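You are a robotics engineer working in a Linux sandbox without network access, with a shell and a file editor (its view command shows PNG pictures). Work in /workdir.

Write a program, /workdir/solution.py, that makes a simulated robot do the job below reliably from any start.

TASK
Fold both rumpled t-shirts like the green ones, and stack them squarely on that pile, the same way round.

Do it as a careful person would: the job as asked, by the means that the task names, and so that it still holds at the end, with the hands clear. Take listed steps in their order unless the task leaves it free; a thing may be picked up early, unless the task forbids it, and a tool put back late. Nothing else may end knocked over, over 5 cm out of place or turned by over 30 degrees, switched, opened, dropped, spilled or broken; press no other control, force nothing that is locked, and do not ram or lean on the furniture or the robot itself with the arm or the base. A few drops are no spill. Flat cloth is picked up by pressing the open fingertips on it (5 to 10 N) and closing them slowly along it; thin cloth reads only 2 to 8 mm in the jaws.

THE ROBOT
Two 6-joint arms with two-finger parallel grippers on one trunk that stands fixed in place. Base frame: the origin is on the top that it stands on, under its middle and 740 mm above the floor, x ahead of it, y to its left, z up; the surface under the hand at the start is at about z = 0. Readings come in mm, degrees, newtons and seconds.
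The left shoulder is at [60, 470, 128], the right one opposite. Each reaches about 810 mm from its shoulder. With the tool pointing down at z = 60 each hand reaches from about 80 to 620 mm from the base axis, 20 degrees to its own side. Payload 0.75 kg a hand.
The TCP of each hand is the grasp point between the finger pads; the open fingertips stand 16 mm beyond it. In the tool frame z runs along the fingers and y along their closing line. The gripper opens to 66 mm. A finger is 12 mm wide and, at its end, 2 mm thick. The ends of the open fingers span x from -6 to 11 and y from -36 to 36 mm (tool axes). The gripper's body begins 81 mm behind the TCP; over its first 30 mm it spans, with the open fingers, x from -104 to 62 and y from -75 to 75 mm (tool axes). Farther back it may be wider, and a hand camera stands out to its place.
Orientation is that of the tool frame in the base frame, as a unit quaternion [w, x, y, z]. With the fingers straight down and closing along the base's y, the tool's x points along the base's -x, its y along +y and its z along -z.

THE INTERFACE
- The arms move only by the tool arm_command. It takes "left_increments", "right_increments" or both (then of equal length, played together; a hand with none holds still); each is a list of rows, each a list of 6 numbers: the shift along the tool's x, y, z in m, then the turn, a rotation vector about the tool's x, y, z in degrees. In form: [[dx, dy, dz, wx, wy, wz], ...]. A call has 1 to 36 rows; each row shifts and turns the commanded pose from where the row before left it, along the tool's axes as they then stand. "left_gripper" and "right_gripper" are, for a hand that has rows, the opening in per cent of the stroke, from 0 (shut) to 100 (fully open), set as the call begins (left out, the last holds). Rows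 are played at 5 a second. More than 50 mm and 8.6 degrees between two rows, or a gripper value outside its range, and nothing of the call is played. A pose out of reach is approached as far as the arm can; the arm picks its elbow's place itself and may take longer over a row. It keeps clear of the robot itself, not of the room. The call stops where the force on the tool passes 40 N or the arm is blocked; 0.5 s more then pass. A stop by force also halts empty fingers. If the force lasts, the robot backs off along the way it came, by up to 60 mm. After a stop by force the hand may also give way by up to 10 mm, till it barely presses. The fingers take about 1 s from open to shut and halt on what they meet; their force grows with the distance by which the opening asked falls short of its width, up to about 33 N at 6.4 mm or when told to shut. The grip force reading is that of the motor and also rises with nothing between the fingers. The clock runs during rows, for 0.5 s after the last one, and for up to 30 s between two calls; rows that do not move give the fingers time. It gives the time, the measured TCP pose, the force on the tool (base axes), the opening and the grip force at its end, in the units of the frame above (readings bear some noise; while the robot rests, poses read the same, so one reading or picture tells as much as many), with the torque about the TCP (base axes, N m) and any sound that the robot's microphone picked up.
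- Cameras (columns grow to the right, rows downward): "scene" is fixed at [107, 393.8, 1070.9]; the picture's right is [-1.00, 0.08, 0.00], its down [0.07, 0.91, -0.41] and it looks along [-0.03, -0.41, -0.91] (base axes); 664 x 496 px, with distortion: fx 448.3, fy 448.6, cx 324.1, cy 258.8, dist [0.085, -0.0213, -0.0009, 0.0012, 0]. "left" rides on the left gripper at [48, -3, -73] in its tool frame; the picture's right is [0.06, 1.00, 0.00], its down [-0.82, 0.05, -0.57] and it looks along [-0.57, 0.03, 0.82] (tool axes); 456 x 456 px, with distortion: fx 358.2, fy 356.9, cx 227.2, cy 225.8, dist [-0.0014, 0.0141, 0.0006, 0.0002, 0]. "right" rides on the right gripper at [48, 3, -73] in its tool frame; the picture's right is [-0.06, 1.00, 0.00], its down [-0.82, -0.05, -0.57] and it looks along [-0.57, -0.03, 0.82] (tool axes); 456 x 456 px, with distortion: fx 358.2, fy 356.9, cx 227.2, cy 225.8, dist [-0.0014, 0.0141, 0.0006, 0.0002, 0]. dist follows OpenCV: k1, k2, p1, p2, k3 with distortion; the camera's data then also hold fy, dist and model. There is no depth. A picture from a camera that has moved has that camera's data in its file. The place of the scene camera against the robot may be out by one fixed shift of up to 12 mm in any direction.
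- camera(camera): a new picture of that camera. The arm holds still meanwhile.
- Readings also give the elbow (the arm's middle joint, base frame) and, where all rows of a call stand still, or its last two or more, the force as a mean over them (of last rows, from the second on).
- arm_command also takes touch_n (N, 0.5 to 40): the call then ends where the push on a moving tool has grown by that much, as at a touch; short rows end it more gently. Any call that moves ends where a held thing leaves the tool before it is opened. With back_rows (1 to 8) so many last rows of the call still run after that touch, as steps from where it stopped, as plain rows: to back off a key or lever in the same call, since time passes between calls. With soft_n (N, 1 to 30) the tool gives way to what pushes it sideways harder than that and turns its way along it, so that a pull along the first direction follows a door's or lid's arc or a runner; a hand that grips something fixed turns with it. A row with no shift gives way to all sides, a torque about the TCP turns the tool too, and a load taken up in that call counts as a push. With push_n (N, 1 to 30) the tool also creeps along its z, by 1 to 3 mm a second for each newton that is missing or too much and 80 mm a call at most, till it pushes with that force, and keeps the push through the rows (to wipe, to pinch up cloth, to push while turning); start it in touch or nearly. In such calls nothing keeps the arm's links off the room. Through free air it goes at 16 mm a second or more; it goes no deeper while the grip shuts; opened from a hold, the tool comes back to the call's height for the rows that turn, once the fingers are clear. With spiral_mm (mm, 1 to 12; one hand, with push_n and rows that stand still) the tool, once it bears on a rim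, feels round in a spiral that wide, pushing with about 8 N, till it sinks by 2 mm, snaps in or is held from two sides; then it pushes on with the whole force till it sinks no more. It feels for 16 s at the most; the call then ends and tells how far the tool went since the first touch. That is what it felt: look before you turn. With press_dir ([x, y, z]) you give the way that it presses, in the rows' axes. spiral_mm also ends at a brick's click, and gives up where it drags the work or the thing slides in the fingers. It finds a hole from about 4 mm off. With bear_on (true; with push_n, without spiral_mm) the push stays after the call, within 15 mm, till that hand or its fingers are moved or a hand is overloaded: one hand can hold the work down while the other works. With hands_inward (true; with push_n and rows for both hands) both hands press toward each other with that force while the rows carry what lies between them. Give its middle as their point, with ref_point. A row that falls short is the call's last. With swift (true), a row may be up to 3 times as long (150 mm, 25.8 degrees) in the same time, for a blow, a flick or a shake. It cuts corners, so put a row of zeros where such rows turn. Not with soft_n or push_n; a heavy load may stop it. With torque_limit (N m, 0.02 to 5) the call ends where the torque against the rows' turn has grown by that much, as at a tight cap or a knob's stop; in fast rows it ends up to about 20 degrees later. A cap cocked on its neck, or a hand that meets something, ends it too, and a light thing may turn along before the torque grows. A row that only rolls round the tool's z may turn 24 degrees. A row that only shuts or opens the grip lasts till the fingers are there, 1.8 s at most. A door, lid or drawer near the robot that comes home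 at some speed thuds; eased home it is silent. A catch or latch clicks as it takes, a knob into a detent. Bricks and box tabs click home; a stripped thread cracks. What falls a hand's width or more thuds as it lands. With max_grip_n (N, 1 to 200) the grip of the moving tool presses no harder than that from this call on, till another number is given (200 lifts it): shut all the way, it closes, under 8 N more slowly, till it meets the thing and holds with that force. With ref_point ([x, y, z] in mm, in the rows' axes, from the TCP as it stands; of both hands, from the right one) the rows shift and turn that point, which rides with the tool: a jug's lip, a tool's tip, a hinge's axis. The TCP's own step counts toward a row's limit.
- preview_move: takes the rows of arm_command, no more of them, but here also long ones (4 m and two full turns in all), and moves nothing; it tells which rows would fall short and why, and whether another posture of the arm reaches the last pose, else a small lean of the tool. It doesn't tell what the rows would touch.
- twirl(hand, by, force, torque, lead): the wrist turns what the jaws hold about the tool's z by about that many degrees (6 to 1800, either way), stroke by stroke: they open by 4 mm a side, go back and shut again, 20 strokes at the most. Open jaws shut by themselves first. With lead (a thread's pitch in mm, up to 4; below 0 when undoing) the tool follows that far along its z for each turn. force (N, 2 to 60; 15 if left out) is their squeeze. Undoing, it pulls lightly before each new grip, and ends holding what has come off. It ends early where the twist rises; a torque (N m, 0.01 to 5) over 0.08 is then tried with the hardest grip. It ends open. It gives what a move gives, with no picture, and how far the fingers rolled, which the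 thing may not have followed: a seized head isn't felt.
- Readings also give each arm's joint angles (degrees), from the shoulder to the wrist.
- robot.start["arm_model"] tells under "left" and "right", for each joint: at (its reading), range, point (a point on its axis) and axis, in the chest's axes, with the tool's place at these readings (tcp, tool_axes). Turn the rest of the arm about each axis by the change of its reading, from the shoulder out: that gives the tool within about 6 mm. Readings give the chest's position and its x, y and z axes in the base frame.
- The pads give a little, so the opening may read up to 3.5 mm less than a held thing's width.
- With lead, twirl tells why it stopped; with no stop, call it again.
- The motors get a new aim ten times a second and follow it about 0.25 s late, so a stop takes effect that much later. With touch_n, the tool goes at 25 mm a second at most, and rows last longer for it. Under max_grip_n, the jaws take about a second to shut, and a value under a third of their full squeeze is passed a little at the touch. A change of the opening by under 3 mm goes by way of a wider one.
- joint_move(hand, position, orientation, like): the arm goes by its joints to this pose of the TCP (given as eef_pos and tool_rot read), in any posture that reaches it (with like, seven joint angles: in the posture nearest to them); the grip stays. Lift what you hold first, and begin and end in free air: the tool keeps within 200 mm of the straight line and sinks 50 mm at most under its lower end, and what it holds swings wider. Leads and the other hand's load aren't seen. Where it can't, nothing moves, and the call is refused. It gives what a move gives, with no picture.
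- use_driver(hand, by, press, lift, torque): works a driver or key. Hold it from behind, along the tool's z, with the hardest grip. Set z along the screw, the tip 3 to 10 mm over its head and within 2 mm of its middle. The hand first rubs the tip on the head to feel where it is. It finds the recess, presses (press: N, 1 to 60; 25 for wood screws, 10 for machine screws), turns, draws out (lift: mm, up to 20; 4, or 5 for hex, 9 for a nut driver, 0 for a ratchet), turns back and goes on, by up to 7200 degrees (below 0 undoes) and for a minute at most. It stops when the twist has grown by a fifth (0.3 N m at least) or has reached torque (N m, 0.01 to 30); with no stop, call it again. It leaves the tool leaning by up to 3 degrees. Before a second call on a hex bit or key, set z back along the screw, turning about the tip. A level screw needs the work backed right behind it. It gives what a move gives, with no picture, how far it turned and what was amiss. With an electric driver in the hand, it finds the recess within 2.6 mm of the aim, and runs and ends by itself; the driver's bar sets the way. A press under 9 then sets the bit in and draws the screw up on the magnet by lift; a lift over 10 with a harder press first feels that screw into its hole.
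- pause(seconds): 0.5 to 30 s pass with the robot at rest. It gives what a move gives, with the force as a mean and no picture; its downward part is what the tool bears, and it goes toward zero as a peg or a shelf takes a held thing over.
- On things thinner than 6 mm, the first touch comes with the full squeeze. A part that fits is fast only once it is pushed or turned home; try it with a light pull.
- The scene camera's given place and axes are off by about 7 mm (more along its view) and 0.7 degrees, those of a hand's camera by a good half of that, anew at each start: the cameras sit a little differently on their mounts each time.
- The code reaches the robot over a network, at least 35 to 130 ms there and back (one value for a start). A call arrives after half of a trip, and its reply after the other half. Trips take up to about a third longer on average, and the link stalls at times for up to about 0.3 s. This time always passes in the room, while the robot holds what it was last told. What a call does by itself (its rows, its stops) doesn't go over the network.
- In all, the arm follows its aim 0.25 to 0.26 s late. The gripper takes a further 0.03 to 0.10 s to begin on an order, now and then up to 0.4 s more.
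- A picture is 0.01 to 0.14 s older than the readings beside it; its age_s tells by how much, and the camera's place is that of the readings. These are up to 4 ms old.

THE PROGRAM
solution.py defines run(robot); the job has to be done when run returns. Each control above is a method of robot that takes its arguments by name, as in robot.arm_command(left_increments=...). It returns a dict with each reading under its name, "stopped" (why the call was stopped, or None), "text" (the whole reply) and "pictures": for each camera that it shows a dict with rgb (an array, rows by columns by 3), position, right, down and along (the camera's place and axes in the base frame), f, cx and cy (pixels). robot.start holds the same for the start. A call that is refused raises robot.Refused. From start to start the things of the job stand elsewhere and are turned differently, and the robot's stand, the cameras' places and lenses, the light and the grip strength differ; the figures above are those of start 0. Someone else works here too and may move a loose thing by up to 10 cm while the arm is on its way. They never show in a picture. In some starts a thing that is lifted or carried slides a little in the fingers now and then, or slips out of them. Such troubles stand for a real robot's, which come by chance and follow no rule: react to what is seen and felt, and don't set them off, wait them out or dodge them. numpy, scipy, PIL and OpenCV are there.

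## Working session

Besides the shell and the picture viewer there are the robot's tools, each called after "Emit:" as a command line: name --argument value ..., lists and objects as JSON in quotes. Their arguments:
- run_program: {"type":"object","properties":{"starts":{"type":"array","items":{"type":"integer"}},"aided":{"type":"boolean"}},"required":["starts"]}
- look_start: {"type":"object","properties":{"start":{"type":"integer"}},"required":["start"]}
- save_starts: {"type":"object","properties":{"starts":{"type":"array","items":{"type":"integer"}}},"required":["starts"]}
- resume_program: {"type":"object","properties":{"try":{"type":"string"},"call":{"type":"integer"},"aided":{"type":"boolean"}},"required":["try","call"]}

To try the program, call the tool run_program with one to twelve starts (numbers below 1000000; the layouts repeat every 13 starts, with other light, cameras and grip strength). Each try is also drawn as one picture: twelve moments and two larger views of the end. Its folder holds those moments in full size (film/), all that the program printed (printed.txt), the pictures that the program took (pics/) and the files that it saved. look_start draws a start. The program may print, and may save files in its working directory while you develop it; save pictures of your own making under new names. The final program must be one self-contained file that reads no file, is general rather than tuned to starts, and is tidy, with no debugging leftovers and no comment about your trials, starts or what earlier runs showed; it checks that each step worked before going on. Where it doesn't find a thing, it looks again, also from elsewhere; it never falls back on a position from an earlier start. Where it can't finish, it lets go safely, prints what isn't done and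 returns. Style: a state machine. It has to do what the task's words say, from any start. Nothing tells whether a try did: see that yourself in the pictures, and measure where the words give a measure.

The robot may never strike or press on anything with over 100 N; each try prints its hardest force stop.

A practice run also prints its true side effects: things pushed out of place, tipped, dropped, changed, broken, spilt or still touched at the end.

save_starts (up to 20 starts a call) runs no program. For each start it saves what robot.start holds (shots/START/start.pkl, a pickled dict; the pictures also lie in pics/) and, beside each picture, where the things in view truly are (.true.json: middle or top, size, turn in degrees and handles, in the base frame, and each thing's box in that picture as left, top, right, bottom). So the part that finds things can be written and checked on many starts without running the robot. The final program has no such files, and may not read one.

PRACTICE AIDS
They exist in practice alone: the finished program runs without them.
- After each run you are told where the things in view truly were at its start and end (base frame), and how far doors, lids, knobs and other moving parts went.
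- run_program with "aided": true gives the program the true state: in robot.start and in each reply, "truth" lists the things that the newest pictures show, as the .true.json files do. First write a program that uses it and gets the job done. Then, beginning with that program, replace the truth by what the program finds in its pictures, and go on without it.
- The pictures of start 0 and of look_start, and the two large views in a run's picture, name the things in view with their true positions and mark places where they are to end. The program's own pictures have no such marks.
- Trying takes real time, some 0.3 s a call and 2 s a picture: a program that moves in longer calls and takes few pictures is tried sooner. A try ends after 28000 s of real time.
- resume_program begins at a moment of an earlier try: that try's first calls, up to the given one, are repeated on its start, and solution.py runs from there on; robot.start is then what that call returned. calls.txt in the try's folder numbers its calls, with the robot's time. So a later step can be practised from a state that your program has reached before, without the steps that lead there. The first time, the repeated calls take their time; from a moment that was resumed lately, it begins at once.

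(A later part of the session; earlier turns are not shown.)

```bash
cd /workdir && cat src/c_vision.py src/d_shape.py
```

```text
# ---------------------------------------------------------------- the cameras
# Pictures are laid onto a map of the table: rows run along x, columns along y.

CELL = 2.0
MAP_CORNER = np.array([-260.0, -720.0])
MAP_XY = MAP_CORNER + CELL * np.moveaxis(np.mgrid[:440, :670], 0, -1)
PRINT_HUE, PILE_HUE = -49.0, -128.0


def cell_of(xy):
    return np.clip(np.round((np.asarray(xy) - MAP_CORNER) / CELL).astype(int), 0, np.array(MAP_XY.shape[:2]) - 1)


def read_map(values, xy):
    cells = cell_of(xy)
    return values[cells[..., 0], cells[..., 1]]


def disc(radius):
    size = 2 * int(round(radius / CELL)) + 1
    return cv2.getStructuringElement(cv2.MORPH_ELLIPSE, (size, size))


def morph(mask, operation, radius):
    return cv2.morphologyEx(mask.astype(np.uint8), operation, disc(radius)) > 0


def area(mask):
    return float(mask.sum()) * CELL ** 2


def blobs(mask, least_area):
    """The connected parts of a map, largest first."""
    _, labels, stats, _ = cv2.connectedComponentsWithStats(mask.astype(np.uint8))
    order = 1 + np.argsort(-stats[1:, cv2.CC_STAT_AREA])
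    return [labels == k for k in order if stats[k, cv2.CC_STAT_AREA] * CELL ** 2 >= least_area]


def outline(mask):
    contours, _ = cv2.findContours(mask.astype(np.uint8), cv2.RETR_EXTERNAL, cv2.CHAIN_APPROX_NONE)
    return MAP_CORNER + CELL * max(contours, key=cv2.contourArea)[:, 0, ::-1]


class View:
    """A picture, with its colours told against the grey of the table."""

    def __init__(self, picture, shift=0.0):
        self.picture = picture
        self.position = np.array(picture["position"], float) + shift
        self.axes = np.array([picture["right"], picture["down"], picture["along"]], float)
        self.focal = np.array([picture["f"], picture.get("fy", picture["f"])])
        self.centre = np.array([picture["cx"], picture["cy"]])
        self.rgb = cv2.GaussianBlur(np.asarray(picture["rgb"], np.float32), (0, 0), 0.7)
        logs = np.log(self.rgb + 4)
        self.chroma = logs[..., [0, 2]] - logs[..., [1]]
        self.light = self.rgb.max(axis=2)
        plain = (np.linalg.norm(self.chroma, axis=2) < 0.22) & (self.light > 60)
        if plain.sum() > 500:
            plain &= self.light >= np.percentile(self.light[plain], 60)
            self.chroma -= np.median(self.chroma[plain], axis=0)
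            self.light /= np.median(self.light[plain])
        else:
            self.light /= np.percentile(self.light, 95)

    def pixels(self, points):
        x, y, z = np.moveaxis((points - self.position) @ self.axes.T, -1, 0)
        x, y = x / np.maximum(z, 1e-3), y / np.maximum(z, 1e-3)
        k1, k2, p1, p2, k3 = self.picture.get("dist", np.zeros(5))
        x, y = np.clip(x, -1.3, 1.3), np.clip(y, -1.1, 1.1)
        r2 = x * x + y * y
        gain = 1 + r2 * (k1 + r2 * (k2 + r2 * k3))
        bent = np.stack([x * gain + 2 * p1 * x * y + p2 * (r2 + 2 * x * x),
                         y * gain + 2 * p2 * x * y + p1 * (r2 + 2 * y * y)], axis=-1)
        return bent * self.focal + self.centre

    def mapped(self, image, z):
        uv = self.pixels(np.dstack([MAP_XY, np.full(MAP_XY.shape[:2], z)])).astype(np.float32)
        return cv2.remap(np.asarray(image, np.float32), uv[..., 0], uv[..., 1], cv2.INTER_LINEAR)

    def coloured(self, hue, least, spread=22.0):
        along, aside = self.chroma @ towards(hue), np.abs(self.chroma @ towards(hue + 90))
        return (along > least) & (aside < along * np.tan(np.radians(spread))) & (self.light > 0.17)

    def sight(self, colour, z):
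        """Maps, at the height z, of the cloth of this colour, of its print, and of what is surely not that cloth."""
        orange = self.coloured(PRINT_HUE, 0.5, 15.0)
        cloth = self.coloured(heading(colour), 0.45 * norm(colour))
        free = ~cloth & (self.light > 0.4)
        cloth, orange, free = np.moveaxis(self.mapped(np.dstack([cloth, orange, free]), z) > 0.5, -1, 0)
        parts = blobs(morph(cloth, cv2.MORPH_OPEN, 2), 300)
        parts = [part for part in parts if morph(part, cv2.MORPH_ERODE, 6).any()]
        cloth = np.any(parts, axis=0) if parts else np.zeros_like(cloth)
        near = morph(cloth, cv2.MORPH_DILATE, 6)
        printed = np.zeros_like(cloth)
        for spot in blobs(orange, 40):
            if (spot & near).any():
                printed |= spot
        cloth |= morph(cloth | printed, cv2.MORPH_CLOSE, 14) & morph(printed, cv2.MORPH_DILATE, 30)
        return Sight(ndimage.binary_fill_holes(cloth), printed, free)


class Sight:
    """Where a shirt shows on the map of the table."""

    def __init__(self, cloth, printed, free):
        self.cloth, self.printed, self.free = cloth, printed, free & ~cloth
        self.signed = self.cloth.astype(np.float32) - self.free

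    def main_part(self):
        cloth = (blobs(self.cloth, 0) or [self.cloth])[0]
        return Sight(cloth, self.printed & cloth, self.free)

    def hidden_share(self):
        """How much of the outline may be the edge of something in the way, or of the picture."""
        if area(self.cloth) < 3000:
            return 1.0
        unknown = morph(~self.cloth & ~self.free, cv2.MORPH_OPEN, 8)
        return float(np.mean(read_map(morph(unknown, cv2.MORPH_DILATE, 6), outline(self.cloth))))

    def differs_from(self, other):
        changed = (self.cloth & other.free) | (other.cloth & self.free)
        return area(morph(changed, cv2.MORPH_OPEN, 6)) > 1500


def mount_error(arms, hand, picture):
    """Where the hand's camera truly sits against its given place (tool axes), from the open fingertips that it sees."""
    view, axes = View(picture), arms.axes(hand)
    half = arms.opening(hand) / 2 + 0.2
    corners = arms.tips(hand) + np.array([[6.0, -half, 0.0], [6.0, half, 0.0]]) @ axes.T
    seen = []
    for (u, v), inward in zip(view.pixels(corners).astype(int) - 45, (1, -1)):
        window = view.light[v:v + 91, u:u + 91]
        dark, bright = np.percentile(window, [5, 70])
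        rows, columns = np.nonzero(blobs(window < dark + 0.3 * (bright - dark), 0)[0])
        best = np.argmax(0.6 * inward * columns - rows)
        seen.append([u + columns[best], v + rows[best]])

    def misfit(error):
        return np.r_[(view.pixels(corners - axes @ error) - seen).ravel() / 2.0, error / 3.0]

    return optimize.least_squares(misfit, np.zeros(3)).x


def match(near, far, spot, guess, leeway):
    """The shift that takes the sight from afar onto the one from near by, round a spot of the near one.

    Also gives the share of that neighbourhood in which the two then agree.
    """
    size, slack = 40, 30
    row, column = (np.asarray(spot) - MAP_CORNER) / CELL
    centre = (np.asarray(spot) - guess - MAP_CORNER) / CELL
    wide = cv2.getRectSubPix(far.signed, (2 * (size + slack) + 1,) * 2, (float(centre[1]), float(centre[0])))
    steps = CELL * np.moveaxis(np.mgrid[-slack:slack + 1, -slack:slack + 1], 0, -1)
    weight = np.exp(-0.5 * ((CELL * np.mgrid[-size:size + 1, -size:size + 1]) ** 2).sum(0) / 40.0 ** 2)
    results = []
    for turn in (-6.0, -3.0, 0.0, 3.0, 6.0):
        warp = cv2.getRotationMatrix2D((float(column), float(row)), turn, 1.0)
        warp[:, 2] += [size - column, size - row]
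        patch = (cv2.warpAffine(near.signed, warp, weight.shape) * weight).astype(np.float32)
        agree = cv2.matchTemplate(wide, patch, cv2.TM_CCORR) / max(np.abs(patch).sum(), 1.0)
        score = agree - 0.01 * (steps ** 2).sum(-1) / leeway ** 2 - 0.0002 * turn ** 2
        best = np.unravel_index(np.argmax(score), score.shape)
        results.append((score[best], guess - steps[best], (1 + agree[best]) / 2))
    return max(results, key=lambda r: r[0])[1:]


class Eyes:
    """Takes pictures, and learns how far each arm's readings lie from the scene camera's map."""

    def __init__(self, robot, arms):
        self.robot, self.arms = robot, arms
        self.mount = {h: mount_error(arms, h, robot.start["pictures"][h]) for h in HANDS}
        self.offsets = []

    def view(self, camera):
        picture = self.robot.camera(camera=camera)["pictures"][camera]
        return View(picture, self.arms.axes(camera) @ self.mount[camera] if camera in HANDS else 0.0)

    def offset(self, hand, xy):
        """What to add to a place on the map to get this arm there, and how unsure that is."""
        def likeness(a, b):
            near = np.exp(-0.5 * norm(a[1] - b[1]) ** 2 / 500.0 ** 2)
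            return near * (15.0 ** 2 + (a[0] == b[0]) * 10.0 ** 2)

        query = (hand, np.asarray(xy[:2], float))
        if not self.offsets:
            return np.zeros(2), np.sqrt(likeness(query, query))
        among = np.array([[likeness(a, b) for b in self.offsets] for a in self.offsets])
        toward = np.array([likeness(query, a) for a in self.offsets])
        weights = np.linalg.solve(among + np.diag([a[3] ** 2 for a in self.offsets]), toward)
        return weights @ [a[2] for a in self.offsets], np.sqrt(likeness(query, query) - weights @ toward)

    def for_arm(self, hand, xy):
        return np.asarray(xy[:2], float) + self.offset(hand, xy)[0]

    def for_map(self, hand, xy):
        return np.asarray(xy[:2], float) - self.offset(hand, xy)[0]

    def learn(self, hand, xy, offset, doubt):
        self.offsets.append((hand, np.array(xy[:2], float), np.array(offset, float), doubt))


def find_colours(view):
    """The colours of the rumpled shirts: large, strongly coloured patches that are not the green pile."""
    strong = (np.linalg.norm(view.chroma, axis=2) > 0.3) & (view.light > 0.4)
    strong &= ~view.coloured(PILE_HUE, 0.1) & ~view.coloured(PRINT_HUE, 0.1, 19.0)
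    chroma = view.mapped(view.chroma, 20.0)
    patches = blobs(morph(view.mapped(strong, 20.0) > 0.5, cv2.MORPH_OPEN, 8), 3000)
    colours = []
    for patch in patches:
        colour = np.median(chroma[patch], axis=0)
        if all(abs(wrap(heading(colour) - heading(c))) > 25 for c in colours):
            colours.append(colour)
    return colours


def corners_of(sight, size=30.0):
    """Tips of the outline that point into free table: (place, inward direction, share of cloth round it)."""
    if not sight.cloth.any():
        return []
    kernel = disc(size).astype(np.float32) / disc(size).sum()
    line = outline(sight.cloth)
    share = 1 - read_map(cv2.filter2D(sight.free.astype(np.float32), -1, kernel), line)
    share = ndimage.gaussian_filter1d(share, 1.5, mode="wrap")
    points = MAP_XY[sight.cloth]
    found = []
    for k in np.nonzero((share == ndimage.minimum_filter1d(share, 21, mode="wrap")) & (share < 0.45))[0]:
        round_it = points[np.linalg.norm(points - line[k], axis=1) < 1.3 * size]
        found.append((line[k], unit(round_it.mean(axis=0) - line[k]), float(share[k])))
    return found



# ---------------------------------------------------------------- the shape of a t-shirt
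# The pattern has x from the hem to the neck and y to the side, in mm.

HEM, ARMPIT, CUFF_LOW, CUFF_TOP = (0, 144), (232, 144), (226, 188), (306, 230)
SHOULDER, NECK, NAPE, CHEST = (349, 126), (385, 50), (373, 0), (268, 0)
PRINT_RADIUS = 40.0
HALF_PATTERN = np.array([HEM, ARMPIT, CUFF_LOW, CUFF_TOP, SHOULDER, NECK], float)
PATTERN = np.vstack([HALF_PATTERN, NAPE, HALF_PATTERN[::-1] * [1, -1]])
COARSE = 3


def both_sides(point):
    return np.array([point, point], float) * [[1, 1], [1, -1]]


def evenly(polygon, step):
    closed = np.vstack([polygon, polygon[:1]])
    along = np.r_[0, np.cumsum(np.linalg.norm(np.diff(closed, axis=0), axis=1))]
    at = np.linspace(0, along[-1], int(along[-1] / step), endpoint=False)
    return np.c_[np.interp(at, along, closed[:, 0]), np.interp(at, along, closed[:, 1])]


def filled(polygons, shape=MAP_XY.shape[:2], corner=MAP_CORNER, cell=CELL):
    mask = np.zeros(shape, np.uint8)
    for polygon in polygons:
        cv2.fillPoly(mask, [np.round((polygon - corner)[:, ::-1] / cell * 16).astype(np.int32)], 1, shift=4)
    return mask > 0


class Lie:
    """How a shirt lies: the pattern, doubled over along one line.

    The values are the line's middle and heading on the table, the same in the pattern,
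    and the share of its extent that the cloth keeps on either side of the line and along it.
    """

    RIM = evenly(PATTERN, 12.0)

    def __init__(self, values, score=0.0):
        self.values, self.score = np.array(values, float), score

    def from_line(self, points):
        return turned(np.asarray(points) - self.values[3:5], -self.values[5])

    def on_table(self, local):
        depth = np.abs(local[..., 1]) * np.where(local[..., 1] > 0, *self.values[6:8])
        kept = 1 - (1 - self.values[8]) * np.exp(-depth / 200)
        return self.values[:2] + turned(np.stack([local[..., 0] * kept, depth], axis=-1), self.values[2])

    def place(self, points):
        return self.on_table(self.from_line(points))

    def parts(self):
        local = self.from_line(self.RIM)
        return [self.on_table(local[side]) for side in (local[:, 1] > 0, local[:, 1] <= 0) if side.sum() > 2]


def climb(score, values, steps):
    """Raises the score by changing one value at a time."""
    best = score(values)
    for scale in (1.0, 0.5, 0.25):
        for _ in range(6):
            before = best
            for step in np.vstack([np.diag(steps), -np.diag(steps)]) * scale:
                trial = score(values + step)
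                if trial > best:
                    values, best = values + step, trial
            if best < before + 0.001:
                break
    return values, best


def find_lies(sight):
    """The ways of lying that explain the outline and the print best, the best first."""
    line = outline(sight.cloth)
    low, high = cell_of(line.min(axis=0) - 160), cell_of(line.max(axis=0) + 160)
    window = (slice(low[0], high[0], COARSE), slice(low[1], high[1], COARSE))
    cloth = sight.cloth[window]
    # Tips of cloth and notches between them tell the most.
    share = ndimage.gaussian_filter(cloth.astype(float), 25 / (COARSE * CELL))
    gain = np.where(cloth, 1 + 12 * (1 - share) ** 3, -(0.8 + 12 * share ** 3) * np.where(sight.free[window], 1, 0.3))
    gain /= gain[cloth].sum()
    printed = MAP_XY[sight.printed][::8]
    usual = np.array([0.93, 0.93, 0.88])

    def score(values):
        lie = Lie(values)
        total = gain[filled(lie.parts(), cloth.shape, MAP_XY[low[0], low[1]], COARSE * CELL)].sum()
        if len(printed):
            beyond = np.linalg.norm(printed - lie.place(CHEST), axis=1) - PRINT_RADIUS
            total -= min(0.2, np.mean(np.maximum(beyond, 0) ** 2) / 110.0 ** 2)
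        return total - 0.5 * np.sum((values[6:] - usual) ** 2) - 2 * np.sum(np.maximum(values[6:] - 1, 0))

    hull = cv2.approxPolyDP(cv2.convexHull(line.astype(np.float32)), 20, True)[:, 0]
    guesses = []
    for a, b in sorted(zip(hull, np.roll(hull, -1, axis=0)), key=lambda edge: -norm(edge[1] - edge[0]))[:2]:
        for angle in range(0, 181, 10):
            local = turned(Lie.RIM, -angle)
            options = []
            for level in np.arange(local[:, 1].min() + 3, local[:, 1].max() + 10, 20.0):
                cut = local[np.abs(local[:, 1] - level) < 16, 0]
                middle = turned([(cut.min() + cut.max()) / 2, level], angle)
                options.append(np.r_[(a + b) / 2, heading(b - a), middle, angle, usual])
            guesses.append(max(options, key=score))
    steps = [14, 14, 4, 14, 14, 5, 0.07, 0.07, 0.05]
    lies = [Lie(*climb(score, values, steps)) for values in sorted(guesses, key=score, reverse=True)[:24]]
    return sorted(lies, key=lambda lie: -lie.score)


class Frame:
    """Axes on the table."""

    def __init__(self, origin, angle):
        self.origin, self.angle = np.asarray(origin, float), wrap(angle)
        self.ahead, self.aside = towards(angle), towards(angle + 90)

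    def place(self, points):
        return self.origin + turned(points, self.angle)

    def local(self, points):
        return turned(np.asarray(points) - self.origin, -self.angle)


def fit_open(sight):
    """The frame in which the pattern lies best on the cloth, and the share by which the two overlap."""
    cloth = sight.cloth
    beyond = CELL * (ndimage.distance_transform_edt(~cloth) - ndimage.distance_transform_edt(cloth))
    weights = np.where(np.abs(Lie.RIM[:, 1]) > HEM[1] + 5, 0.3, 1.0)

    def misfit(values):
        cells = (Frame(values[:2], values[2]).place(Lie.RIM * values[3:]) - MAP_CORNER) / CELL
        return np.r_[weights * ndimage.map_coordinates(beyond, cells.T, order=1, mode="nearest"), 100 * (values[3:] - 1)]

    fits = []
    for angle in range(0, 360, 45):
        start = np.r_[MAP_XY[cloth].mean(axis=0) - 0.52 * NECK[0] * towards(angle), angle, 1, 1]
        values = optimize.least_squares(misfit, start, loss="soft_l1", f_scale=8, x_scale=[1, 1, 0.3, 0.005, 0.005],
                                        bounds=([-np.inf] * 3 + [0.85, 0.85], [np.inf] * 3 + [1.1, 1.1])).x
        frame = Frame(values[:2], values[2])
        pattern = filled([frame.place(PATTERN)])
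        fits.append((frame, area(pattern & cloth) / area(pattern | cloth)))
    return max(fits, key=lambda fit: fit[1])


def side_frame(sight, frame, side):
    """The frame of an open shirt, made exact by the seam on one side and the hem next to it."""
    line = frame.local(outline(sight.cloth))
    seam = line[(np.abs(line[:, 0] - 115) < 85) & (side * line[:, 1] > 60)]
    frame = Frame(frame.origin, frame.angle + np.degrees(np.polyfit(*seam.T, 1)[0]))
    line = frame.local(outline(sight.cloth))
    seam = np.median(line[(np.abs(line[:, 0] - 115) < 85) & (side * line[:, 1] > 60), 1])
    hem = np.median(line[(line[:, 0] < 80) & (np.abs(line[:, 1] - seam + side * 45) < 30), 0])
    return Frame(frame.place((hem, seam - side * HEM[1])), frame.angle)


class Block:
    """The rectangle that a folded shirt fills, with its length along about the given heading."""

    def __init__(self, mask, angle):
        line = outline(mask)

        def beyond(values):
            return np.max(np.abs(Frame(values[:2], values[2]).local(line)) - values[3:] / 2, axis=1)

        angle += wrap(cv2.minAreaRect(line.astype(np.float32))[2] - angle, 90.0)
        start = np.r_[MAP_XY[mask].mean(axis=0), angle, np.ptp(turned(line, -angle), axis=0) - 10]
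        values = optimize.least_squares(beyond, start, loss="soft_l1", f_scale=3).x
        self.frame = Frame(values[:2], values[2])
        self.size = values[3:] + CELL
        self.sticks_out = float(beyond(values).max())
        self.full = area(mask & filled([self.corners()])) / np.prod(self.size)

    def corners(self):
        return self.frame.place(np.array([[1, 1], [-1, 1], [-1, -1], [1, -1]]) * self.size / 2)


def reach(points, axis, at, sign=1):
    """How far the points go along one axis, toward this sign, where they cross the given value on the other."""
    off = np.abs(points[:, 1 - axis] - at)
    return sign * float(np.max(sign * points[off < off.min() + 4, axis]))
```

```bash
cd /workdir && cat src/e_hands.py; cat src/dbg.py; cat tools/mk.sh
```

```text
# ---------------------------------------------------------------- handling cloth

TRAVEL_HEIGHT = 125.0
PINCH_GAP, PINCH_PUSH = 34.0, 6.0


class Setback(Exception):
    """A step did not work, so the shirt has to be looked at anew."""


class Grip:
    """Where the open jaws come down, and the heading along which they close.

    With slant, the finger toward that heading stands higher. With follow, that finger keeps its place as they close.
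    """

    def __init__(self, centre, closing, gap=PINCH_GAP, slant=0.0, follow=False):
        self.centre, self.closing, self.gap, self.slant = np.asarray(centre, float), closing, gap, slant
        ahead, self.raised = gap / 2 * towards(slant)
        self.shift = follow * ahead * towards(closing)
        self.held = self.centre + ahead * towards(closing)


def edge_grip(edge, inward, bite, gap=PINCH_GAP, slant=0.0, follow=False):
    """A grip with one finger outside an edge and the other that far inside it."""
    return Grip(edge + (bite - gap / 2 * towards(slant)[0]) * inward, heading(inward), gap, slant, follow)


def arc(start, end, height):
    """Way points that turn held cloth over like a page, from one pose to another."""
    return [start + (end - start) * share + [0, 0, height * lift, 0, 0, 0]
            for share, lift in ((0.1, 0.65), (0.45, 1), (0.8, 0.7), (1, 0.15), (1, 0))]


class Hands:
    """Looks for cloth, pinches it up, carries it and lets it go. Places are on the map unless they are poses."""

    def __init__(self, robot):
        self.arms = Arms(robot)
        self.eyes = Eyes(robot, self.arms)
        self.camera = np.array(robot.start["pictures"]["scene"]["position"], float)
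        self.offset = {h: np.zeros(2) for h in HANDS}
        self.floor = {h: 0.0 for h in HANDS}

    def rest(self, hand, watched, choice=0):
        """A pose beside the work in which the arm does not hide the watched places from the scene camera."""
        arms = self.arms
        rays = np.c_[watched, np.zeros(len(watched))] - self.camera
        rays /= np.linalg.norm(rays, axis=1)[:, None]
        ranked = []
        for inward in (0, -20, 25, 50, 70):
            bearing = -SIDE[hand] * inward
            p = pose(arms.shoulder[hand][:2] + 320 * towards(bearing), 260 if inward < 0 else 200, bearing)
            if p[1] < 500:
                balls = arms.balls(hand, p)
                gaps = np.linalg.norm(np.cross((balls[:, :3] - self.camera)[:, None], rays), axis=2) - balls[:, 3:]
                ranked.append((np.mean(gaps.min(axis=0) < 15) + abs(inward) / 1000, p))
        return sorted(ranked, key=lambda r: r[0])[choice % len(ranked)][1]

    def park(self, watched, hands=HANDS, choice=0):
        arms = self.arms
        ways = {h: [arms.at_height(h, max(TRAVEL_HEIGHT, arms.aim[h][2])), self.rest(h, watched, choice)] for h in hands}
        if any(norm(way[-1] - arms.aim[h]) > 1 for h, way in ways.items()):
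            arms.move(ways, swing=True, speed=420, swift=True, wait=1)
            for h in hands:
                log('   resync', h, arms.lag(h))
                arms.resync(h)

    def holds(self, hand):
        return 0.8 < self.arms.opening(hand) < 25

    def carry(self, ways, holding=None, **options):
        """A move after which the hands must still hold their cloth."""
        touched = self.arms.move(ways, **options)
        for hand in ways if holding is None else holding:
            if not self.holds(hand):
                raise Setback(f"the cloth slipped from the {hand} hand")
        return touched

    def held_at(self, hand):
        return self.arms.tips(hand)[:2] - self.offset[hand]

    def postures(self, grips, care, **limits):
        """The poses for these grips, and their cost."""
        arms = self.arms
        return arms.best_postures({h: arms.postures(h, self.eyes.for_arm(h, g.centre), g.closing, care, g.slant, **limits)
                                   for h, g in grips.items()})

    def locate(self, hand, sight, colour, z):
        """Finds, with the hand's camera, how far its readings lie from the map here."""
        tips = self.arms.tips(hand)[:2]
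        guess, doubt = self.eyes.offset(hand, tips)
        offset, agreement = match(self.eyes.view(hand).sight(colour, z), sight, tips, guess, doubt + 6)
        log('match', hand, tips, 'guess', guess, 'got', offset, agreement)
        if agreement > 0.88 and norm(offset - guess) < 3 * doubt + 15:
            self.eyes.learn(hand, tips, offset, 5.0)
            return offset
        return guess

    def touch_down(self, grips, sight, colour, care=1.0, thickness=4.0, hover=32.0, push=PINCH_PUSH, **limits):
        """Sets the open fingertips on the cloth at each grip, led by the hands' cameras."""
        arms = self.arms
        poses, _ = self.postures(grips, care, **limits)
        if not poses:
            raise Setback("the hands cannot get at the cloth")
        log('pinch', {h: np.round(p).tolist() for h, p in poses.items()}, arms.clearance(poses))
        ways = {}
        for h, p in poses.items():
            heights = [TRAVEL_HEIGHT] + [hover + grips[h].raised + up for up in (45, 15, 0)]
            ways[h] = [arms.at_height(h, max(TRAVEL_HEIGHT, arms.aim[h][2]))] + [pose(p, z, *p[3:]) for z in heights]
        arms.move(ways, swing=True, speed=380, swift=True, jaws={h: g.gap for h, g in grips.items()})
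        if self.eyes.view("scene").sight(colour, thickness).differs_from(sight):
            log('MOVED?')
        for h in grips:
            self.offset[h] = self.locate(h, sight, colour, thickness)
        for h, grip in grips.items():
            step = grip.centre - self.held_at(h)
            low = max(thickness - grip.raised, grip.raised) + 8
            ways[h] = [arms.shifted(h, step, down) + np.r_[0, 0, 0, arms.lag(h)[3:]] for down in (-5, low - arms.tips(h)[2])]
        arms.move(ways, speed=120)
        misses = {h: g.centre - self.held_at(h) for h, g in grips.items()}
        self.press({h: arms.shifted(h, np.clip(miss, -6, 6)) for h, miss in misses.items()}, push, wait=3 + int(thickness / 4))
        for h in grips:
            log('contact', h, 'miss', grips[h].centre - self.held_at(h), 'z', arms.tips(h)[2] - grips[h].raised, 'slant', np.degrees(arms.axes(h)[:2, 2] @ towards(grips[h].closing)))
        if P.get('peek'): peek(self, *grips)

    def press(self, ways, push, **options):
        """A move in which the hands also creep along their fingers till they push with this force."""
        arms = self.arms
        arms.move(ways, push_n=push, **options)
        for h in ways:
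            fingers = arms.axes(h)[:, 2]
            crept = np.r_[fingers * (fingers @ (arms.tips(h) - arms.sent[h][:3]) + 1.5), 0, 0, 0]
            arms.sent[h], arms.aim[h] = arms.sent[h] + crept, arms.aim[h] + crept

    def pinch(self, grips, sight, colour, rock=0.0, **how):
        """Presses the open fingertips on the cloth at each grip and closes them along it."""
        arms = self.arms
        self.touch_down(grips, sight, colour, **how)
        arms.move({h: arms.shifted(h, 1.2 * g.shift, -1.5, rock * towards(g.closing)) for h, g in grips.items()},
                  speed=30, wait=3, jaws={h: 0.0 for h in grips})
        for h, grip in grips.items():
            self.floor[h] = arms.tips(h)[2]
            log('pinched', h, 'miss', grip.centre + grip.shift - self.held_at(h), arms.tips(h)[2], arms.opening(h))
        if P.get('peek'): peek(self, *grips)
        for h in grips:
            if not self.holds(h):
                raise Setback(f"the {h} hand caught no cloth")

    def trace(self, ways, holding=None, **options):
        """Goes through the way points one by one, each time making up for the lag of the soft joints."""
        arms = self.arms
        for points in zip(*ways.values()):
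            lags = {h: arms.lag(h) if arms.tips(h)[2] > self.floor[h] + 3 else pose((0, 0), 10, 0) for h in ways}
            self.carry({h: p + lags[h] for h, p in zip(ways, points)}, holding, **options)
            log('   traced', {h: (p - arms.measured(h)).round().astype(int).tolist() for h, p in zip(ways, points)})
            if P.get('peek', 0) > 1: peek(self)

    def let_go(self, wipes, gap=22.0):
        """Opens the jaws and draws each hand off low in its direction, which brushes the pinched edge flat."""
        arms = self.arms
        ways = {h: [arms.measured(h) + np.r_[share * wipe, 0, 0, 0, 0] for share in (0.5, 1)] for h, wipe in wipes.items()}
        arms.stay(wipes, jaws={h: gap for h in wipes})
        if any(wipe.any() for wipe in wipes.values()):
            self.trace(ways, [], speed=120)
        arms.move({h: arms.shifted(h, 0.3 * wipe, 70) for h, wipe in wipes.items()})

import os, time, pickle, json
START = int(os.getcwd().split('start')[-1].split('_')[0]) if 'start' in os.getcwd() else -1
_T0 = time.time()
def log(*a):
    with open('log.txt', 'a') as f:
        print(f'[{time.time()-_T0:5.0f}]', *[np.round(x, 1).tolist() if isinstance(x, np.ndarray) else (round(float(x), 2) if isinstance(x, (float, np.floating)) else x) for x in a], file=f)
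class Spy:
    def __init__(s, r):
        s._r = r; s.start = r.start; s.Refused = r.Refused; s.n = 0; s.truth = r.start.get('truth'); s.last = r.start
        os.makedirs('rec', exist_ok=True)
        pickle.dump(r.start, open('rec/000_start.pkl', 'wb'))
    def th(s, name):
        for t in s.truth or []:
            if t['name'].startswith(name): return t
    def __getattr__(s, name):
        def f(**kw):
            r = getattr(s._r, name)(**kw); s.n += 1; s.last = {**s.last, **r}
            if r.get('truth'): s.truth = r['truth']
            if name == 'camera':
                pickle.dump(s.last, open(f"rec/{s.n:03d}_{kw['camera']}.pkl", 'wb'))
                log(f"   #{s.n} pic {kw['camera']}")
            else:
                o = {k: v for k, v in kw.items() if 'incr' not in k}
                for h in HANDS:
                    if h + '_increments' in kw:
                        log(f"   #{s.n} t={r['clock']:.1f} {h[0]} n={len(kw[h+'_increments'])} p={r[h+'_eef_pos']} F={r[h+'_contact_force']} o={r[h+'_opening']} ff={r[h+'_finger_force']}", ' '.join(f'{k}={v if not isinstance(v,float) else round(v)}' for k, v in o.items()), ('STOP ' + r['stopped'][:110]) if r['stopped'] else '')
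                ex = [l for l in r['text'].split('\n') if not l.startswith(('left_', 'right_', 'chest', 'clock', 'left joints', 'right joints', 'stopped'))]
                if ex: log('      text:', ' | '.join(ex)[:300])
            return r
        return f
def guard(f):
    def g(robot):
        import traceback
        try: f(robot)
        except Exception: log('CRASH', traceback.format_exc()); print('CRASH', traceback.format_exc()[-200:])
    return g

P = {}
RESUME = None
class _Pk(pickle.Pickler):
    def persistent_id(s, o):
        if isinstance(o, Spy): return 'robot'
        if isinstance(o, type) and globals().get(o.__name__) is o and o.__name__ != 'Rotation': return o.__name__
def dump(job, state):
    import gzip
    with gzip.open(f'rec/state_{job.robot.n:03d}.gz', 'wb', 1) as f: _Pk(f, 4).dump((job, state.__name__, job.robot.n))
def restore(robot, path):
    import gzip
    class U(pickle.Unpickler):
        def persistent_load(s, k): return robot if k == 'robot' else globals()[k]
    job, name, robot.n = U(gzip.open(path, 'rb')).load()
    robot.last = {**job.arms.reading, **robot.last}
    return job, getattr(job, P.get('state', name))
def peek(job, *cams):
    for c in cams or ('scene', 'left', 'right'): job.eyes.robot.camera(camera=c)
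_move = Arms.move
def _logged(s, ways, **k):
    r = _move(s, ways, **k)
    with open('lags.txt', 'a') as f:
        for h in ways: print(json.dumps([s.robot.n, h, s.sent[h].round(2).tolist(), s.measured(h).round(2).tolist(), list(s.reading[h + '_joint angles']), 'push_n' in k]), file=f)
    return r
Arms.move = _logged
cd /workdir; cat src/a_head.py src/b_arms.py src/c_vision.py src/d_shape.py src/dbg.py src/e_hands.py src/f_job.py > solution.py; echo "$1" >> solution.py; echo 'run=guard(run)' >> solution.py
```

```bash
cd /workdir && sed -n 1,420p src/f_job.py
```

```text
# ---------------------------------------------------------------- the job

MIDDLE = -58.0
NEAR_LIMIT, BEYOND_EDGE = 92.0, 545.0
WORK_AREA = np.array([[60, 190], [500, 190], [500, -330], [60, -330]], float)
FOLD_LOSS = 3.0
HANGING_PLACE, STRIP_PLACE = np.array([290.0, -70.0]), np.array([228.0, -115.0])
BOARD_HEADING, STRIP_HEADING = 85.0, 15.0
SHOULDER_HOLD = 110.0 + 14 * (START % 2)


class Shirt:
    def __init__(self, colour, cloth):
        self.colour = colour
        self.last_seen = MAP_XY[cloth][::97]
        self.stage = "loose"
        self.frame = None
        self.sides_folded = 0


class Job:
    """The state machine: each state does one step and returns the next state."""

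    def __init__(self, robot):
        self.robot = robot
        self.hands = Hands(robot)
        self.arms, self.eyes = self.hands.arms, self.hands.eyes
        self.waiting, self.stacked = [], []
        self.shirt = self.sight = self.pile = self.carrier = None
        self.setbacks = self.lays = 0

    # -------- looking

    def look(self, shirt, z=4.0):
        """The shirt as the scene camera sees it, with the arms moved about till they hide none of it."""
        best = None
        for choice in range(4):
            self.hands.park(shirt.last_seen, choice=choice)
            sight = self.eyes.view("scene").sight(shirt.colour, z).main_part()
            log('look', area(sight.cloth), sight.hidden_share())
            if best is None or sight.hidden_share() < best.hidden_share():
                best = sight
            if best.hidden_share() < 0.12 + 0.06 * choice:
                break
        if best.hidden_share() > 0.9:
            raise Setback("a shirt is not to be seen")
        shirt.last_seen = MAP_XY[best.cloth][::97]
        return best

    def view_pile(self, centre):
        hand = self.carrier
        bearing = self.arms.bearing(hand, centre)
        above = pose(centre + [-15.0, 0.0], 305.0, 0.0, *(-15.0 * towards(-bearing)))
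        self.arms.move({hand: [self.arms.at_height(hand, max(150.0, self.arms.aim[hand][2])), above]}, jaws={hand: STROKE})
        return self.eyes.view(hand)

    def survey(self):
        for choice in range(4):
            self.hands.park(evenly(WORK_AREA, 60.0), choice=choice)
            view = self.eyes.view("scene")
            for colour in find_colours(view):
                if all(abs(wrap(heading(colour) - heading(s.colour))) > 25 for s in self.waiting):
                    self.waiting.append(Shirt(colour, view.sight(colour, 20.0).main_part().cloth))
            green = view.sight(0.3 * towards(PILE_HUE), 30.0).main_part().cloth
            if len(self.waiting) >= 2 and area(green) > 2000:
                self.pile_seen = MAP_XY[green].mean(axis=0)
                self.carrier = min(HANDS, key=lambda h: self.arms.radius(h, self.pile_seen))
                self.waiting = sorted(self.waiting[:2], key=lambda s: s.last_seen[:, 0].mean())
                return self.measure_pile
        raise Setback("the two shirts and the pile are not all to be seen")

    def measure_pile(self):
        """Sees the pile from above, feels its height, and places it exactly by a close look at its print."""
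        arms, hand = self.arms, self.carrier
        green = 0.3 * towards(PILE_HUE)
        for _ in range(3):
            view = self.view_pile(self.pile_seen)
            sight = view.sight(green, 35.0).main_part()
            centre = MAP_XY[sight.cloth].mean(axis=0)
            if norm(centre - self.pile_seen) < 20:
                break
            self.pile_seen = centre
        spot = MAP_XY[sight.printed].mean(axis=0) - [20.0, 0.0]
        arms.move({hand: pose(spot, 85.0, 0.0)})
        for _ in range(8):
            self.top = arms.tips(hand)[2]
            self.hands.press({hand: arms.aim[hand]}, PINCH_PUSH, wait=5)
            if self.top - arms.tips(hand)[2] < 4:
                break
        self.top = arms.tips(hand)[2]
        arms.move({hand: arms.shifted(hand, z=28.0)})
        near = self.eyes.view(hand).sight(green, self.top).printed
        sight = view.sight(green, self.top).main_part()
        self.pile_offset = MAP_XY[ndimage.binary_fill_holes(near)].mean(axis=0) - MAP_XY[ndimage.binary_fill_holes(sight.printed)].mean(axis=0)
        cloth = view.sight(green, self.top - 12).main_part().cloth
        blocks = [Block(cloth, angle) for angle in (0, 90, 180, 270)]
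        chest = MAP_XY[sight.printed].mean(axis=0)
        self.pile = max(blocks, key=lambda b: b.size[0] / 2 - b.frame.local(chest)[0])
        self.crease = self.pile.size[1] / 2 - 3 + FOLD_LOSS
        self.board = Frame((220.0, self.pile.corners()[:, 1].min() + self.pile_offset[1] - NECK[0] - 14), BOARD_HEADING)
        log('pile', self.pile.frame.origin, self.pile.frame.angle, self.pile.size, 'top', self.top, 'off', self.pile_offset, 'chest', self.pile.frame.local(chest))
        return self.next_shirt

    def next_shirt(self):
        if not self.waiting or len(self.stacked) >= LIMIT:
            return self.finish
        self.shirt = self.waiting.pop(0)
        return self.make_room

    def make_room(self):
        """Draws a shirt that waits its turn out of the work area."""
        for shirt in self.waiting:
            sight = self.look(shirt, 15.0)
            intruding = MAP_XY[sight.cloth & filled([WORK_AREA])]
            if len(intruding) * CELL ** 2 > 600:
                centre = MAP_XY[sight.cloth].mean(axis=0)
                hand = "left" if centre[1] > MIDDLE else "right"
                self.hands.pinch({hand: Grip(centre, 0.0, 55.0)}, sight, shirt.colour, care=0.0, thickness=25.0, hover=80.0)
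                goal = np.array([360.0, centre[1] + SIDE[hand] * (np.ptp(intruding[:, 1]) + 30)]) + self.hands.offset[hand]
                yaw = self.arms.aim[hand][3]
                self.hands.carry({hand: [self.arms.at_height(hand, 55.0), pose(goal, 55.0, yaw), pose(goal, 35.0, yaw)]})
                self.hands.let_go({hand: np.zeros(2)}, gap=55.0)
                shirt.last_seen = shirt.last_seen + goal - centre
                return self.make_room
        return self.assess

    # -------- spreading a shirt out

    def assess(self):
        self.sight = sight = self.look(self.shirt)
        self.shirt.stage = "loose"
        if area(sight.cloth) < 0.42 * area(filled([PATTERN])):
            return self.unfurl
        frame, overlap = fit_open(sight)
        local = frame.local(MAP_XY[sight.cloth])
        widths = [np.ptp(local[np.abs(local[:, 0] - x) < 10, 1]) for x in (40, 120, 200)] if overlap > 0.7 else None
        log('open?', overlap, frame.origin, frame.angle, 'print', area(sight.printed), 'widths', np.array(widths or [0]), 'extent', local.min(0), local.max(0))
        if self.lays >= 7:
            return self.finish
        self.shirt.frame = frame
        if overlap < 0.8:
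            return self.open_out
        rises = [reach(local, 0, side * NECK[1]) - reach(local, 0, side * SHOULDER[1]) for side in (1, -1)]
        log('rises', np.array(rises))
        if min(rises) < 15:
            return self.open_out
        if area(sight.printed) > 500 or abs(wrap(frame.angle - self.board.angle)) > 15:
            return self.spread
        return self.fold_side

    def unfurl(self):
        """Hangs the shirt from a tip, takes what hung lowest with the other hand, and lays it out between both."""
        arms, hands, colour = self.arms, self.hands, self.shirt.colour
        options = []
        for tip, inward, share in corners_of(self.sight):
            hand = min(HANDS, key=lambda h: arms.radius(h, tip))
            grip = {hand: Grip(tip + 12 * inward, heading(inward) + 90, 44.0)}
            cramped = max(0, 240 - arms.radius(hand, tip)) + max(0, abs(tip[1]) - 530) + max(0, 170 - norm(tip))
            options.append((share + hands.postures(grip, 0.2)[1] / 10000 + cramped / 200, hand, grip))
        _, hand, grip = min(options, key=lambda o: o[0])
        hands.pinch(grip, self.sight, colour, care=0.2, thickness=6.0, hover=55.0)
        for turn in range(3):
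            other = OTHER[hand]
            self.trail(hand)
            sight = self.eyes.view("scene").sight(colour, 4.0).main_part()
            holder = self.eyes.for_map(hand, arms.tips(hand))
            tips = [c for c in corners_of(sight) if SIDE[hand] * (holder[1] - c[0][1]) > 100]
            if not tips:
                raise Setback("the shirt's far tip is not to be seen")
            tip, inward, _ = max(tips, key=lambda c: norm(c[0] - holder))
            hands.pinch({other: Grip(tip + 14 * inward, heading(inward) + 90, 44.0)}, sight, colour, care=0.2)
            span = norm(arms.tips("left") - arms.tips("right"))
            log('span', span)
            if span > 385 - 60 * turn:
                break
            if turn < 2:
                hands.let_go({hand: np.zeros(2)}, gap=55.0)
            hand = other
        turn = 90 - heading(arms.tips("left") - arms.tips("right"))
        self.lay({h: arms.aim[h][3] + turn for h in HANDS}, span - 10, 300.0, 175.0, MIDDLE + 25, {h: np.zeros(2) for h in HANDS})
        return self.assess

    def trail(self, hand):
        """Lifts the shirt clear of the table and draws it out along it, so that its lowest tip lies farthest off."""
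        arms, other = self.arms, OTHER[hand]
        high, low = {"left": ((300, -160), (145, 220)), "right": ((200, 100), (335, -285))}[hand]
        twist = arms.aim[hand][3] - arms.bearing(hand, arms.aim[hand])
        away = self.hands.rest(other, evenly(WORK_AREA, 60.0))
        way = [arms.at_height(hand, 260.0), pose(high, 500.0, arms.bearing(hand, high) + twist, 70.0)]
        self.hands.carry({hand: way, other: [away, away]}, [hand], swing=True, speed=330, swift=True, wait=1)
        self.hands.carry({hand: pose(low, 120.0, arms.bearing(hand, low) + twist)})

    def lay(self, yaws, span, height, end, middle, retreats):
        """Stretches the shirt between the hands and draws it back over the table's edge, till they are at x = end."""
        arms, hands = self.arms, self.hands

        def abreast(x, y, z, width, lean=20.0):
            places = {h: self.eyes.for_arm(h, (x, y + SIDE[h] * width / 2)) for h in HANDS}
            return {h: pose(places[h], z, yaws[h], lean) for h in HANDS}

        def through(*stations):
            return {h: [station[h] for station in stations] for h in HANDS}

        centre = (arms.aim["left"][:2] + arms.aim["right"][:2]) / 2
        hands.carry(through({h: arms.at_height(h, max(110.0, arms.aim[h][2])) for h in HANDS},
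                            abreast(max(centre[0], 300.0), MIDDLE - 20, height, span - 25)))
        hands.carry({h: arms.shifted(h, (0, SIDE[h] * 35)) for h in HANDS}, touch_n=7, speed=25)
        width = norm(self.eyes.for_map("left", arms.tips("left")) - self.eyes.for_map("right", arms.tips("right")))
        log('stretched', span, width)
        self.eyes.view('scene')
        width -= 4
        hands.carry(through(abreast(BEYOND_EDGE, MIDDLE, height - 50, width), abreast(BEYOND_EDGE - 10, MIDDLE, 110.0, width),
                            abreast(end + 60, middle, 35.0, width, 12.0), abreast(end, middle, 12.0, width, 12.0)))
        hands.let_go(retreats)
        self.shirt.last_seen = evenly(WORK_AREA, 60.0)
        self.lays += 1

    def hold_and_lay(self, points, inward_heading, span, height, end):
        """Takes the shirt by two points of its edge, each with the direction into the cloth, and lays it out."""
        choices = []
        for pair in (points, points[::-1]):
            grips = {h: Grip(xy + 16 * inward, heading(inward) + 90) for h, (xy, inward) in zip(HANDS, pair)}
            turn = wrap(heading(pair[0][0] - pair[1][0]) - 90)
            choices.append((self.hands.postures(grips, 0.7)[1] + 0.5 * turn ** 2, grips, pair))
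        _, grips, pair = min(choices, key=lambda c: c[0])
        self.hands.pinch(grips, self.sight, self.shirt.colour, care=0.7)
        line = self.arms.tips("left")[:2] - self.arms.tips("right")[:2]
        yaws = {}
        for h, (_, inward) in zip(HANDS, pair):
            relative = wrap(heading(inward) - heading(-SIDE[h] * line))
            wanted = -SIDE[h] * 90 + np.sign(relative) * (90 - inward_heading)
            yaws[h] = self.arms.aim[h][3] + wrap(wanted - heading(inward))
        log('yaws', yaws)
        self.lay(yaws, span, height, end, MIDDLE, {h: -22 * towards(-SIDE[h] * inward_heading) for h in HANDS})

    def open_out(self):
        """Lays a doubled shirt out again, by its hem if both corners show, or else by what brings them to light."""
        lie = find_lies(self.sight)[0]
        corners = corners_of(self.sight)

        def showing(point):
            near = [c for c in corners if norm(c[0] - lie.place(point)) < 50]
            return min(near, key=lambda c: norm(c[0] - lie.place(point)) + 150 * c[2])[:2] if near else None

        hems, cuffs = [showing(p) for p in both_sides(HEM)], [showing(p) for p in both_sides(CUFF_TOP)]
        log('lie', lie.score, lie.values, 'hems', lie.place(both_sides(HEM)), [h and h[0].tolist() for h in hems], [h and h[0].tolist() for h in cuffs])
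        holds = [(hems, 45, 2 * HEM[1] - 45, 410.0, NEAR_LIMIT + 20), (cuffs, 70, 2 * CUFF_TOP[1] - 70, 340.0, 150.0),
                 ([hems[0], cuffs[0]], 45, 270.0, 400.0, 130.0), ([hems[1], cuffs[1]], 45, 270.0, 400.0, 130.0)]
        for points, *how in holds:
            if lie.score > 0.65 and all(points) and norm(points[0][0] - points[1][0]) > 110:
                self.hold_and_lay(points, *how)
                return self.assess
        return self.unfurl

    def spread(self):
        """Takes the open shirt by its shoulders and drapes it, face down, along the table beside the pile."""
        arms, hands, frame = self.arms, self.hands, self.shirt.frame
        board = Frame(self.eyes.for_map(self.carrier, self.board.origin), self.board.angle)
        local = frame.local(MAP_XY[self.sight.cloth])
        face = -1 if area(self.sight.printed) > 500 else 1
        choices = []
        for side in (1, -1):
            asides = {h: side * SIDE[h] * SHOULDER_HOLD for h in HANDS}
            grips = {h: edge_grip(frame.place((reach(local, 0, v), v)), -frame.ahead, 27.0, slant=3.0) for h, v in asides.items()}
            line = 90 + wrap(frame.angle + side * 90 - 90)
            choices.append((hands.postures(grips, 1.5)[1] + 1e6 * (abs(line - 90) > 110), grips, line, board.angle + side * face * 90))
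        _, grips, line, new_line = min(choices, key=lambda c: c[0])
        hands.pinch(grips, self.sight, self.shirt.colour, care=1.5)
        yaws = {h: arms.aim[h][3] - line - wrap(arms.aim[h][3] - line, 180.0) for h in HANDS}

        def stations(width, *rows):
            return {h: [pose(self.eyes.for_arm(h, centre + SIDE[h] * width / 2 * towards(angle)), hands.floor[h] + z, yaws[h] + angle, 27 + 5 * SIDE[h])
                        for centre, z, angle in rows] for h in HANDS}

        width = 2 * SHOULDER_HOLD - 4
        drop = np.interp(SHOULDER_HOLD, (NECK[1], SHOULDER[1]), (NECK[0], SHOULDER[0])) - 27
        hands.carry(stations(width - 10, (frame.place((drop - 70, 0)), 130, line), (HANGING_PLACE, drop + 60, (line + new_line) / 2),
                             (board.place((60, -25)), drop + 50, new_line)))
        if P.get('peek'): peek(self, 'scene')
        hands.trace(stations(width, (board.place((-35, -5)), drop + 25, new_line)), wait=2)
        hands.trace(stations(width, (board.place((40, 0)), drop - 70, new_line), (board.place((200, 0)), 105, new_line),
                             (board.place((drop - 20, 0)), 30, new_line), (board.place((drop, 0)), 10, new_line)), speed=200)
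        hands.let_go({h: 40 * board.ahead for h in HANDS})
        self.shirt.last_seen = board.place(evenly(PATTERN, 40.0))
        self.shirt.sides_folded = 0
        self.lays += 1
        return self.assess

    # -------- folding

    def fold_side(self):
        """Takes a cuff and the corner of the hem below it, and turns that side over onto the back."""
        arms, hands, shirt = self.arms, self.hands, self.shirt
        side = (-1, 1)[shirt.sides_folded]
        if shirt.sides_folded:
            self.sight = self.look(shirt)
        shirt.frame = frame = side_frame(self.sight, shirt.frame, side)
        log('frame', frame.origin, frame.angle)
        local = frame.local(MAP_XY[self.sight.cloth])
        log('other side', np.array([reach(local, 1, u, -side) for u in (20, 100, 200, 300)]))
        inward = -side * frame.aside
        grips = {h: edge_grip(frame.place((u, reach(local, 1, u, side))), inward, 30.0, gap=36.0, slant=3.0, follow=True)
                 for h, u in zip(HANDS, (288.0, 22.0))}
        hands.pinch(grips, self.sight, shirt.colour, care=2.0)
        if P.get('peek'): peek(self, 'scene')
        ways = {}
        for h, grip in grips.items():
            flap = side * frame.local(grip.held)[1] - self.crease
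            height = hands.floor[h] + 15 + 5 * shirt.sides_folded * (h == "left")
            end = arms.tipped(h, grip.held + 2 * flap * inward + hands.offset[h], height, arms.aim[h][3], arms.tilt(h) - 25 * inward)
            ways[h] = arc(arms.measured(h), end, 0.62 * flap + 18)
        hands.trace(ways, speed=160)
        hands.let_go({h: 30 * inward for h in HANDS})
        shirt.sides_folded += 1
        return self.fold_side if shirt.sides_folded < 2 else self.swing_strip

    def look_at_strip(self):
        self.sight = self.look(self.shirt, 8.0)
        strip = Block(self.sight.cloth, self.shirt.frame.angle)
        local = strip.frame.local(MAP_XY[self.sight.cloth])
        log('strip', strip.frame.origin, strip.frame.angle, strip.size, strip.sticks_out, strip.full, np.array([[reach(local, 1, u, s) for u in (-160, -80, 0, 80, 140)] for s in (1, -1)]))
        return strip

    def swing_strip(self):
        """Slides the strip round under the open fingertips, to where both hands get at its shoulders."""
        arms, hands = self.arms, self.hands
        frame = self.look_at_strip().frame
        spots = {h: (SIDE[h] * 135.0, 0.0) for h in HANDS}
        hands.touch_down({h: Grip(frame.place(spots[h]), frame.angle + 90, STROKE) for h in HANDS}, self.sight, self.shirt.colour,
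                         thickness=12.0, hover=45.0, push=3.0)
        turn = wrap(STRIP_HEADING - frame.angle)
        ways = {h: [] for h in HANDS}
        for share in (0.1, 0.4, 0.7, 1):
            goal = Frame(frame.origin + share * (STRIP_PLACE - frame.origin), frame.angle + share * turn)
            for h in HANDS:
                ways[h].append(arms.shifted(h, goal.place(1.04 * np.array(spots[h])) - frame.place(spots[h])) + [0, 0, 0, share * turn, 0, 0])
        hands.press(ways, 3.0, speed=80)
        if P.get('peek'): peek(self)
        arms.move({h: arms.shifted(h, z=70) for h in HANDS})
        self.shirt.frame = goal
        return self.fold_in_half

    def fold_in_half(self):
        """Takes the strip by its shoulders, draws it away from the trunk, and turns its upper half over onto the lower."""
        arms, hands = self.arms, self.hands
        frame = self.look_at_strip().frame
        local = frame.local(MAP_XY[self.sight.cloth])
        hem, neck = np.median([reach(local, 0, v, -1) for v in (-50, 0, 50)]), local[:, 0].max()
        grips = {}
        for h in HANDS:
            aside = reach(local, 1, neck - 70, SIDE[h]) - SIDE[h] * 22
            grips[h] = edge_grip(frame.place((reach(local, 0, aside), aside)), -frame.ahead, 33.0, gap=43.0, slant=7.0, follow=True)
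        hands.pinch(grips, self.sight, self.shirt.colour, care=3.0, thickness=8.0, push=4.0, twists=(-130, 130))
        overlap = np.clip(2 * (self.pile.size[0] - 4) - (neck - hem) + 11, 8, 35)
        start = {h: arms.measured(h) for h in HANDS}
        hands.carry({h: [arms.shifted(h, along * frame.ahead - 2 * SIDE[h] * frame.aside, up) for along, up in ((25, 35), (125, 115))]
                     for h in HANDS}, speed=150)
        local = frame.local(MAP_XY[self.eyes.view("scene").sight(self.shirt.colour, 8.0).main_part().cloth])
        drawn = np.median([reach(local, 0, v, -1) for v in (-50, 0, 50)]) - hem
        log('drawn', drawn); drawn = drawn if 140 < drawn < 250 else 190
        middle = np.mean([reach(local, 1, hem + drawn + 45, side) for side in (1, -1)])
        ways = {}
        for h, grip in grips.items():
            along, aside = frame.local(grip.held)
            end = frame.place((drawn + hem - overlap + neck - along, middle + aside - SIDE[h])) + hands.offset[h]
            end = arms.tipped(h, end, hands.floor[h] + 20, arms.aim[h][3], arms.tilt(h) + 12 * frame.ahead)
            ways[h] = arc(start[h] + np.r_[drawn * frame.ahead, 0, 0, 0, 0], end, 115.0)[1:]
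        log('half', hem, neck, overlap, 'drawn', drawn, middle, {h: frame.local(g.held).round().tolist() for h, g in grips.items()})
        hands.trace(ways, speed=170)
        if P.get('peek'): peek(self)
        hands.let_go({h: -40 * frame.ahead for h in HANDS})
        self.shirt.frame = Frame(frame.origin, frame.angle + 180)
        return self.stack

    # -------- stacking

    def stack(self):
        """Takes the folded shirt by both sides near its open end, and drapes it onto the pile from the far edge."""
        arms, hands = self.arms, self.hands
        self.sight = self.look(self.shirt, 12.0)
        packet = Block(self.sight.cloth, self.shirt.frame.angle)
        log('packet', packet.frame.origin, packet.frame.angle, packet.size, packet.sticks_out, packet.full)
        frame = packet.frame
        local = frame.local(MAP_XY[self.sight.cloth])
        along = packet.size[0] / 2 - 40
        grips = {h: edge_grip(frame.place((along, reach(local, 1, along, -SIDE[h]))), SIDE[h] * frame.aside,
                              P.get('bite', 33.0), gap=P.get('bite', 33.0) + 12, slant=13.0, follow=True) for h in HANDS}
        hands.pinch(grips, self.sight, self.shirt.colour, rock=12.0, care=10.0, thickness=12.0, hover=40.0, push=4.0, twists=(-70, 115))
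        goal = Frame(self.pile.frame.origin + self.pile_offset, self.pile.frame.angle)
        turn = wrap(goal.angle - frame.angle)
        drop, top = along + packet.size[0] / 2, self.top + 20 * len(self.stacked)
        start, tilts = dict(arms.aim), {h: arms.tilt(h) for h in HANDS}

        def stations(*rows):
            ways = {h: [] for h in HANDS}
            for (back, up), h in itertools.product(rows, HANDS):
                xy = goal.place(frame.local(grips[h].held) - (back * drop, 0)) + hands.offset[h] - hands.offset[self.carrier]
                p = arms.tipped(h, xy, top + 18 + up * drop, start[h][3] + turn, turned(tilts[h], turn))
                p[5] *= h == self.carrier
                ways[h].append(p)
            return ways

        hands.carry({h: [arms.shifted(h, -0.1 * drop * frame.ahead, 0.5 * drop), arms.shifted(h, -0.6 * drop * frame.ahead, top + drop + 25)]
                     for h in HANDS}, speed=150)
        if P.get('peek'): peek(self)
        hands.trace(stations((0.8, 1)), speed=170, wait=1)
        if P.get('peek'): peek(self)
        hands.trace(stations((0.65, 0.7), (0.3, 0.45)), speed=120)
        if P.get('peek'): peek(self, 'scene')
        hands.trace(stations((0.05, 0.2), (0, 0.05), (0, 0)), speed=120)
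        if P.get('peek'): peek(self)
        hands.let_go({h: -35 * SIDE[h] * goal.aside for h in HANDS}, gap=26.0)
        hands.park(evenly(self.pile.corners(), 30.0), ["right"])
        return self.check_stack

    def check_stack(self):
        view = self.view_pile(self.pile_seen)
        block = Block(view.sight(self.shirt.colour, self.top + 18 * len(self.stacked) + 8).main_part().cloth, self.pile.frame.angle)
```

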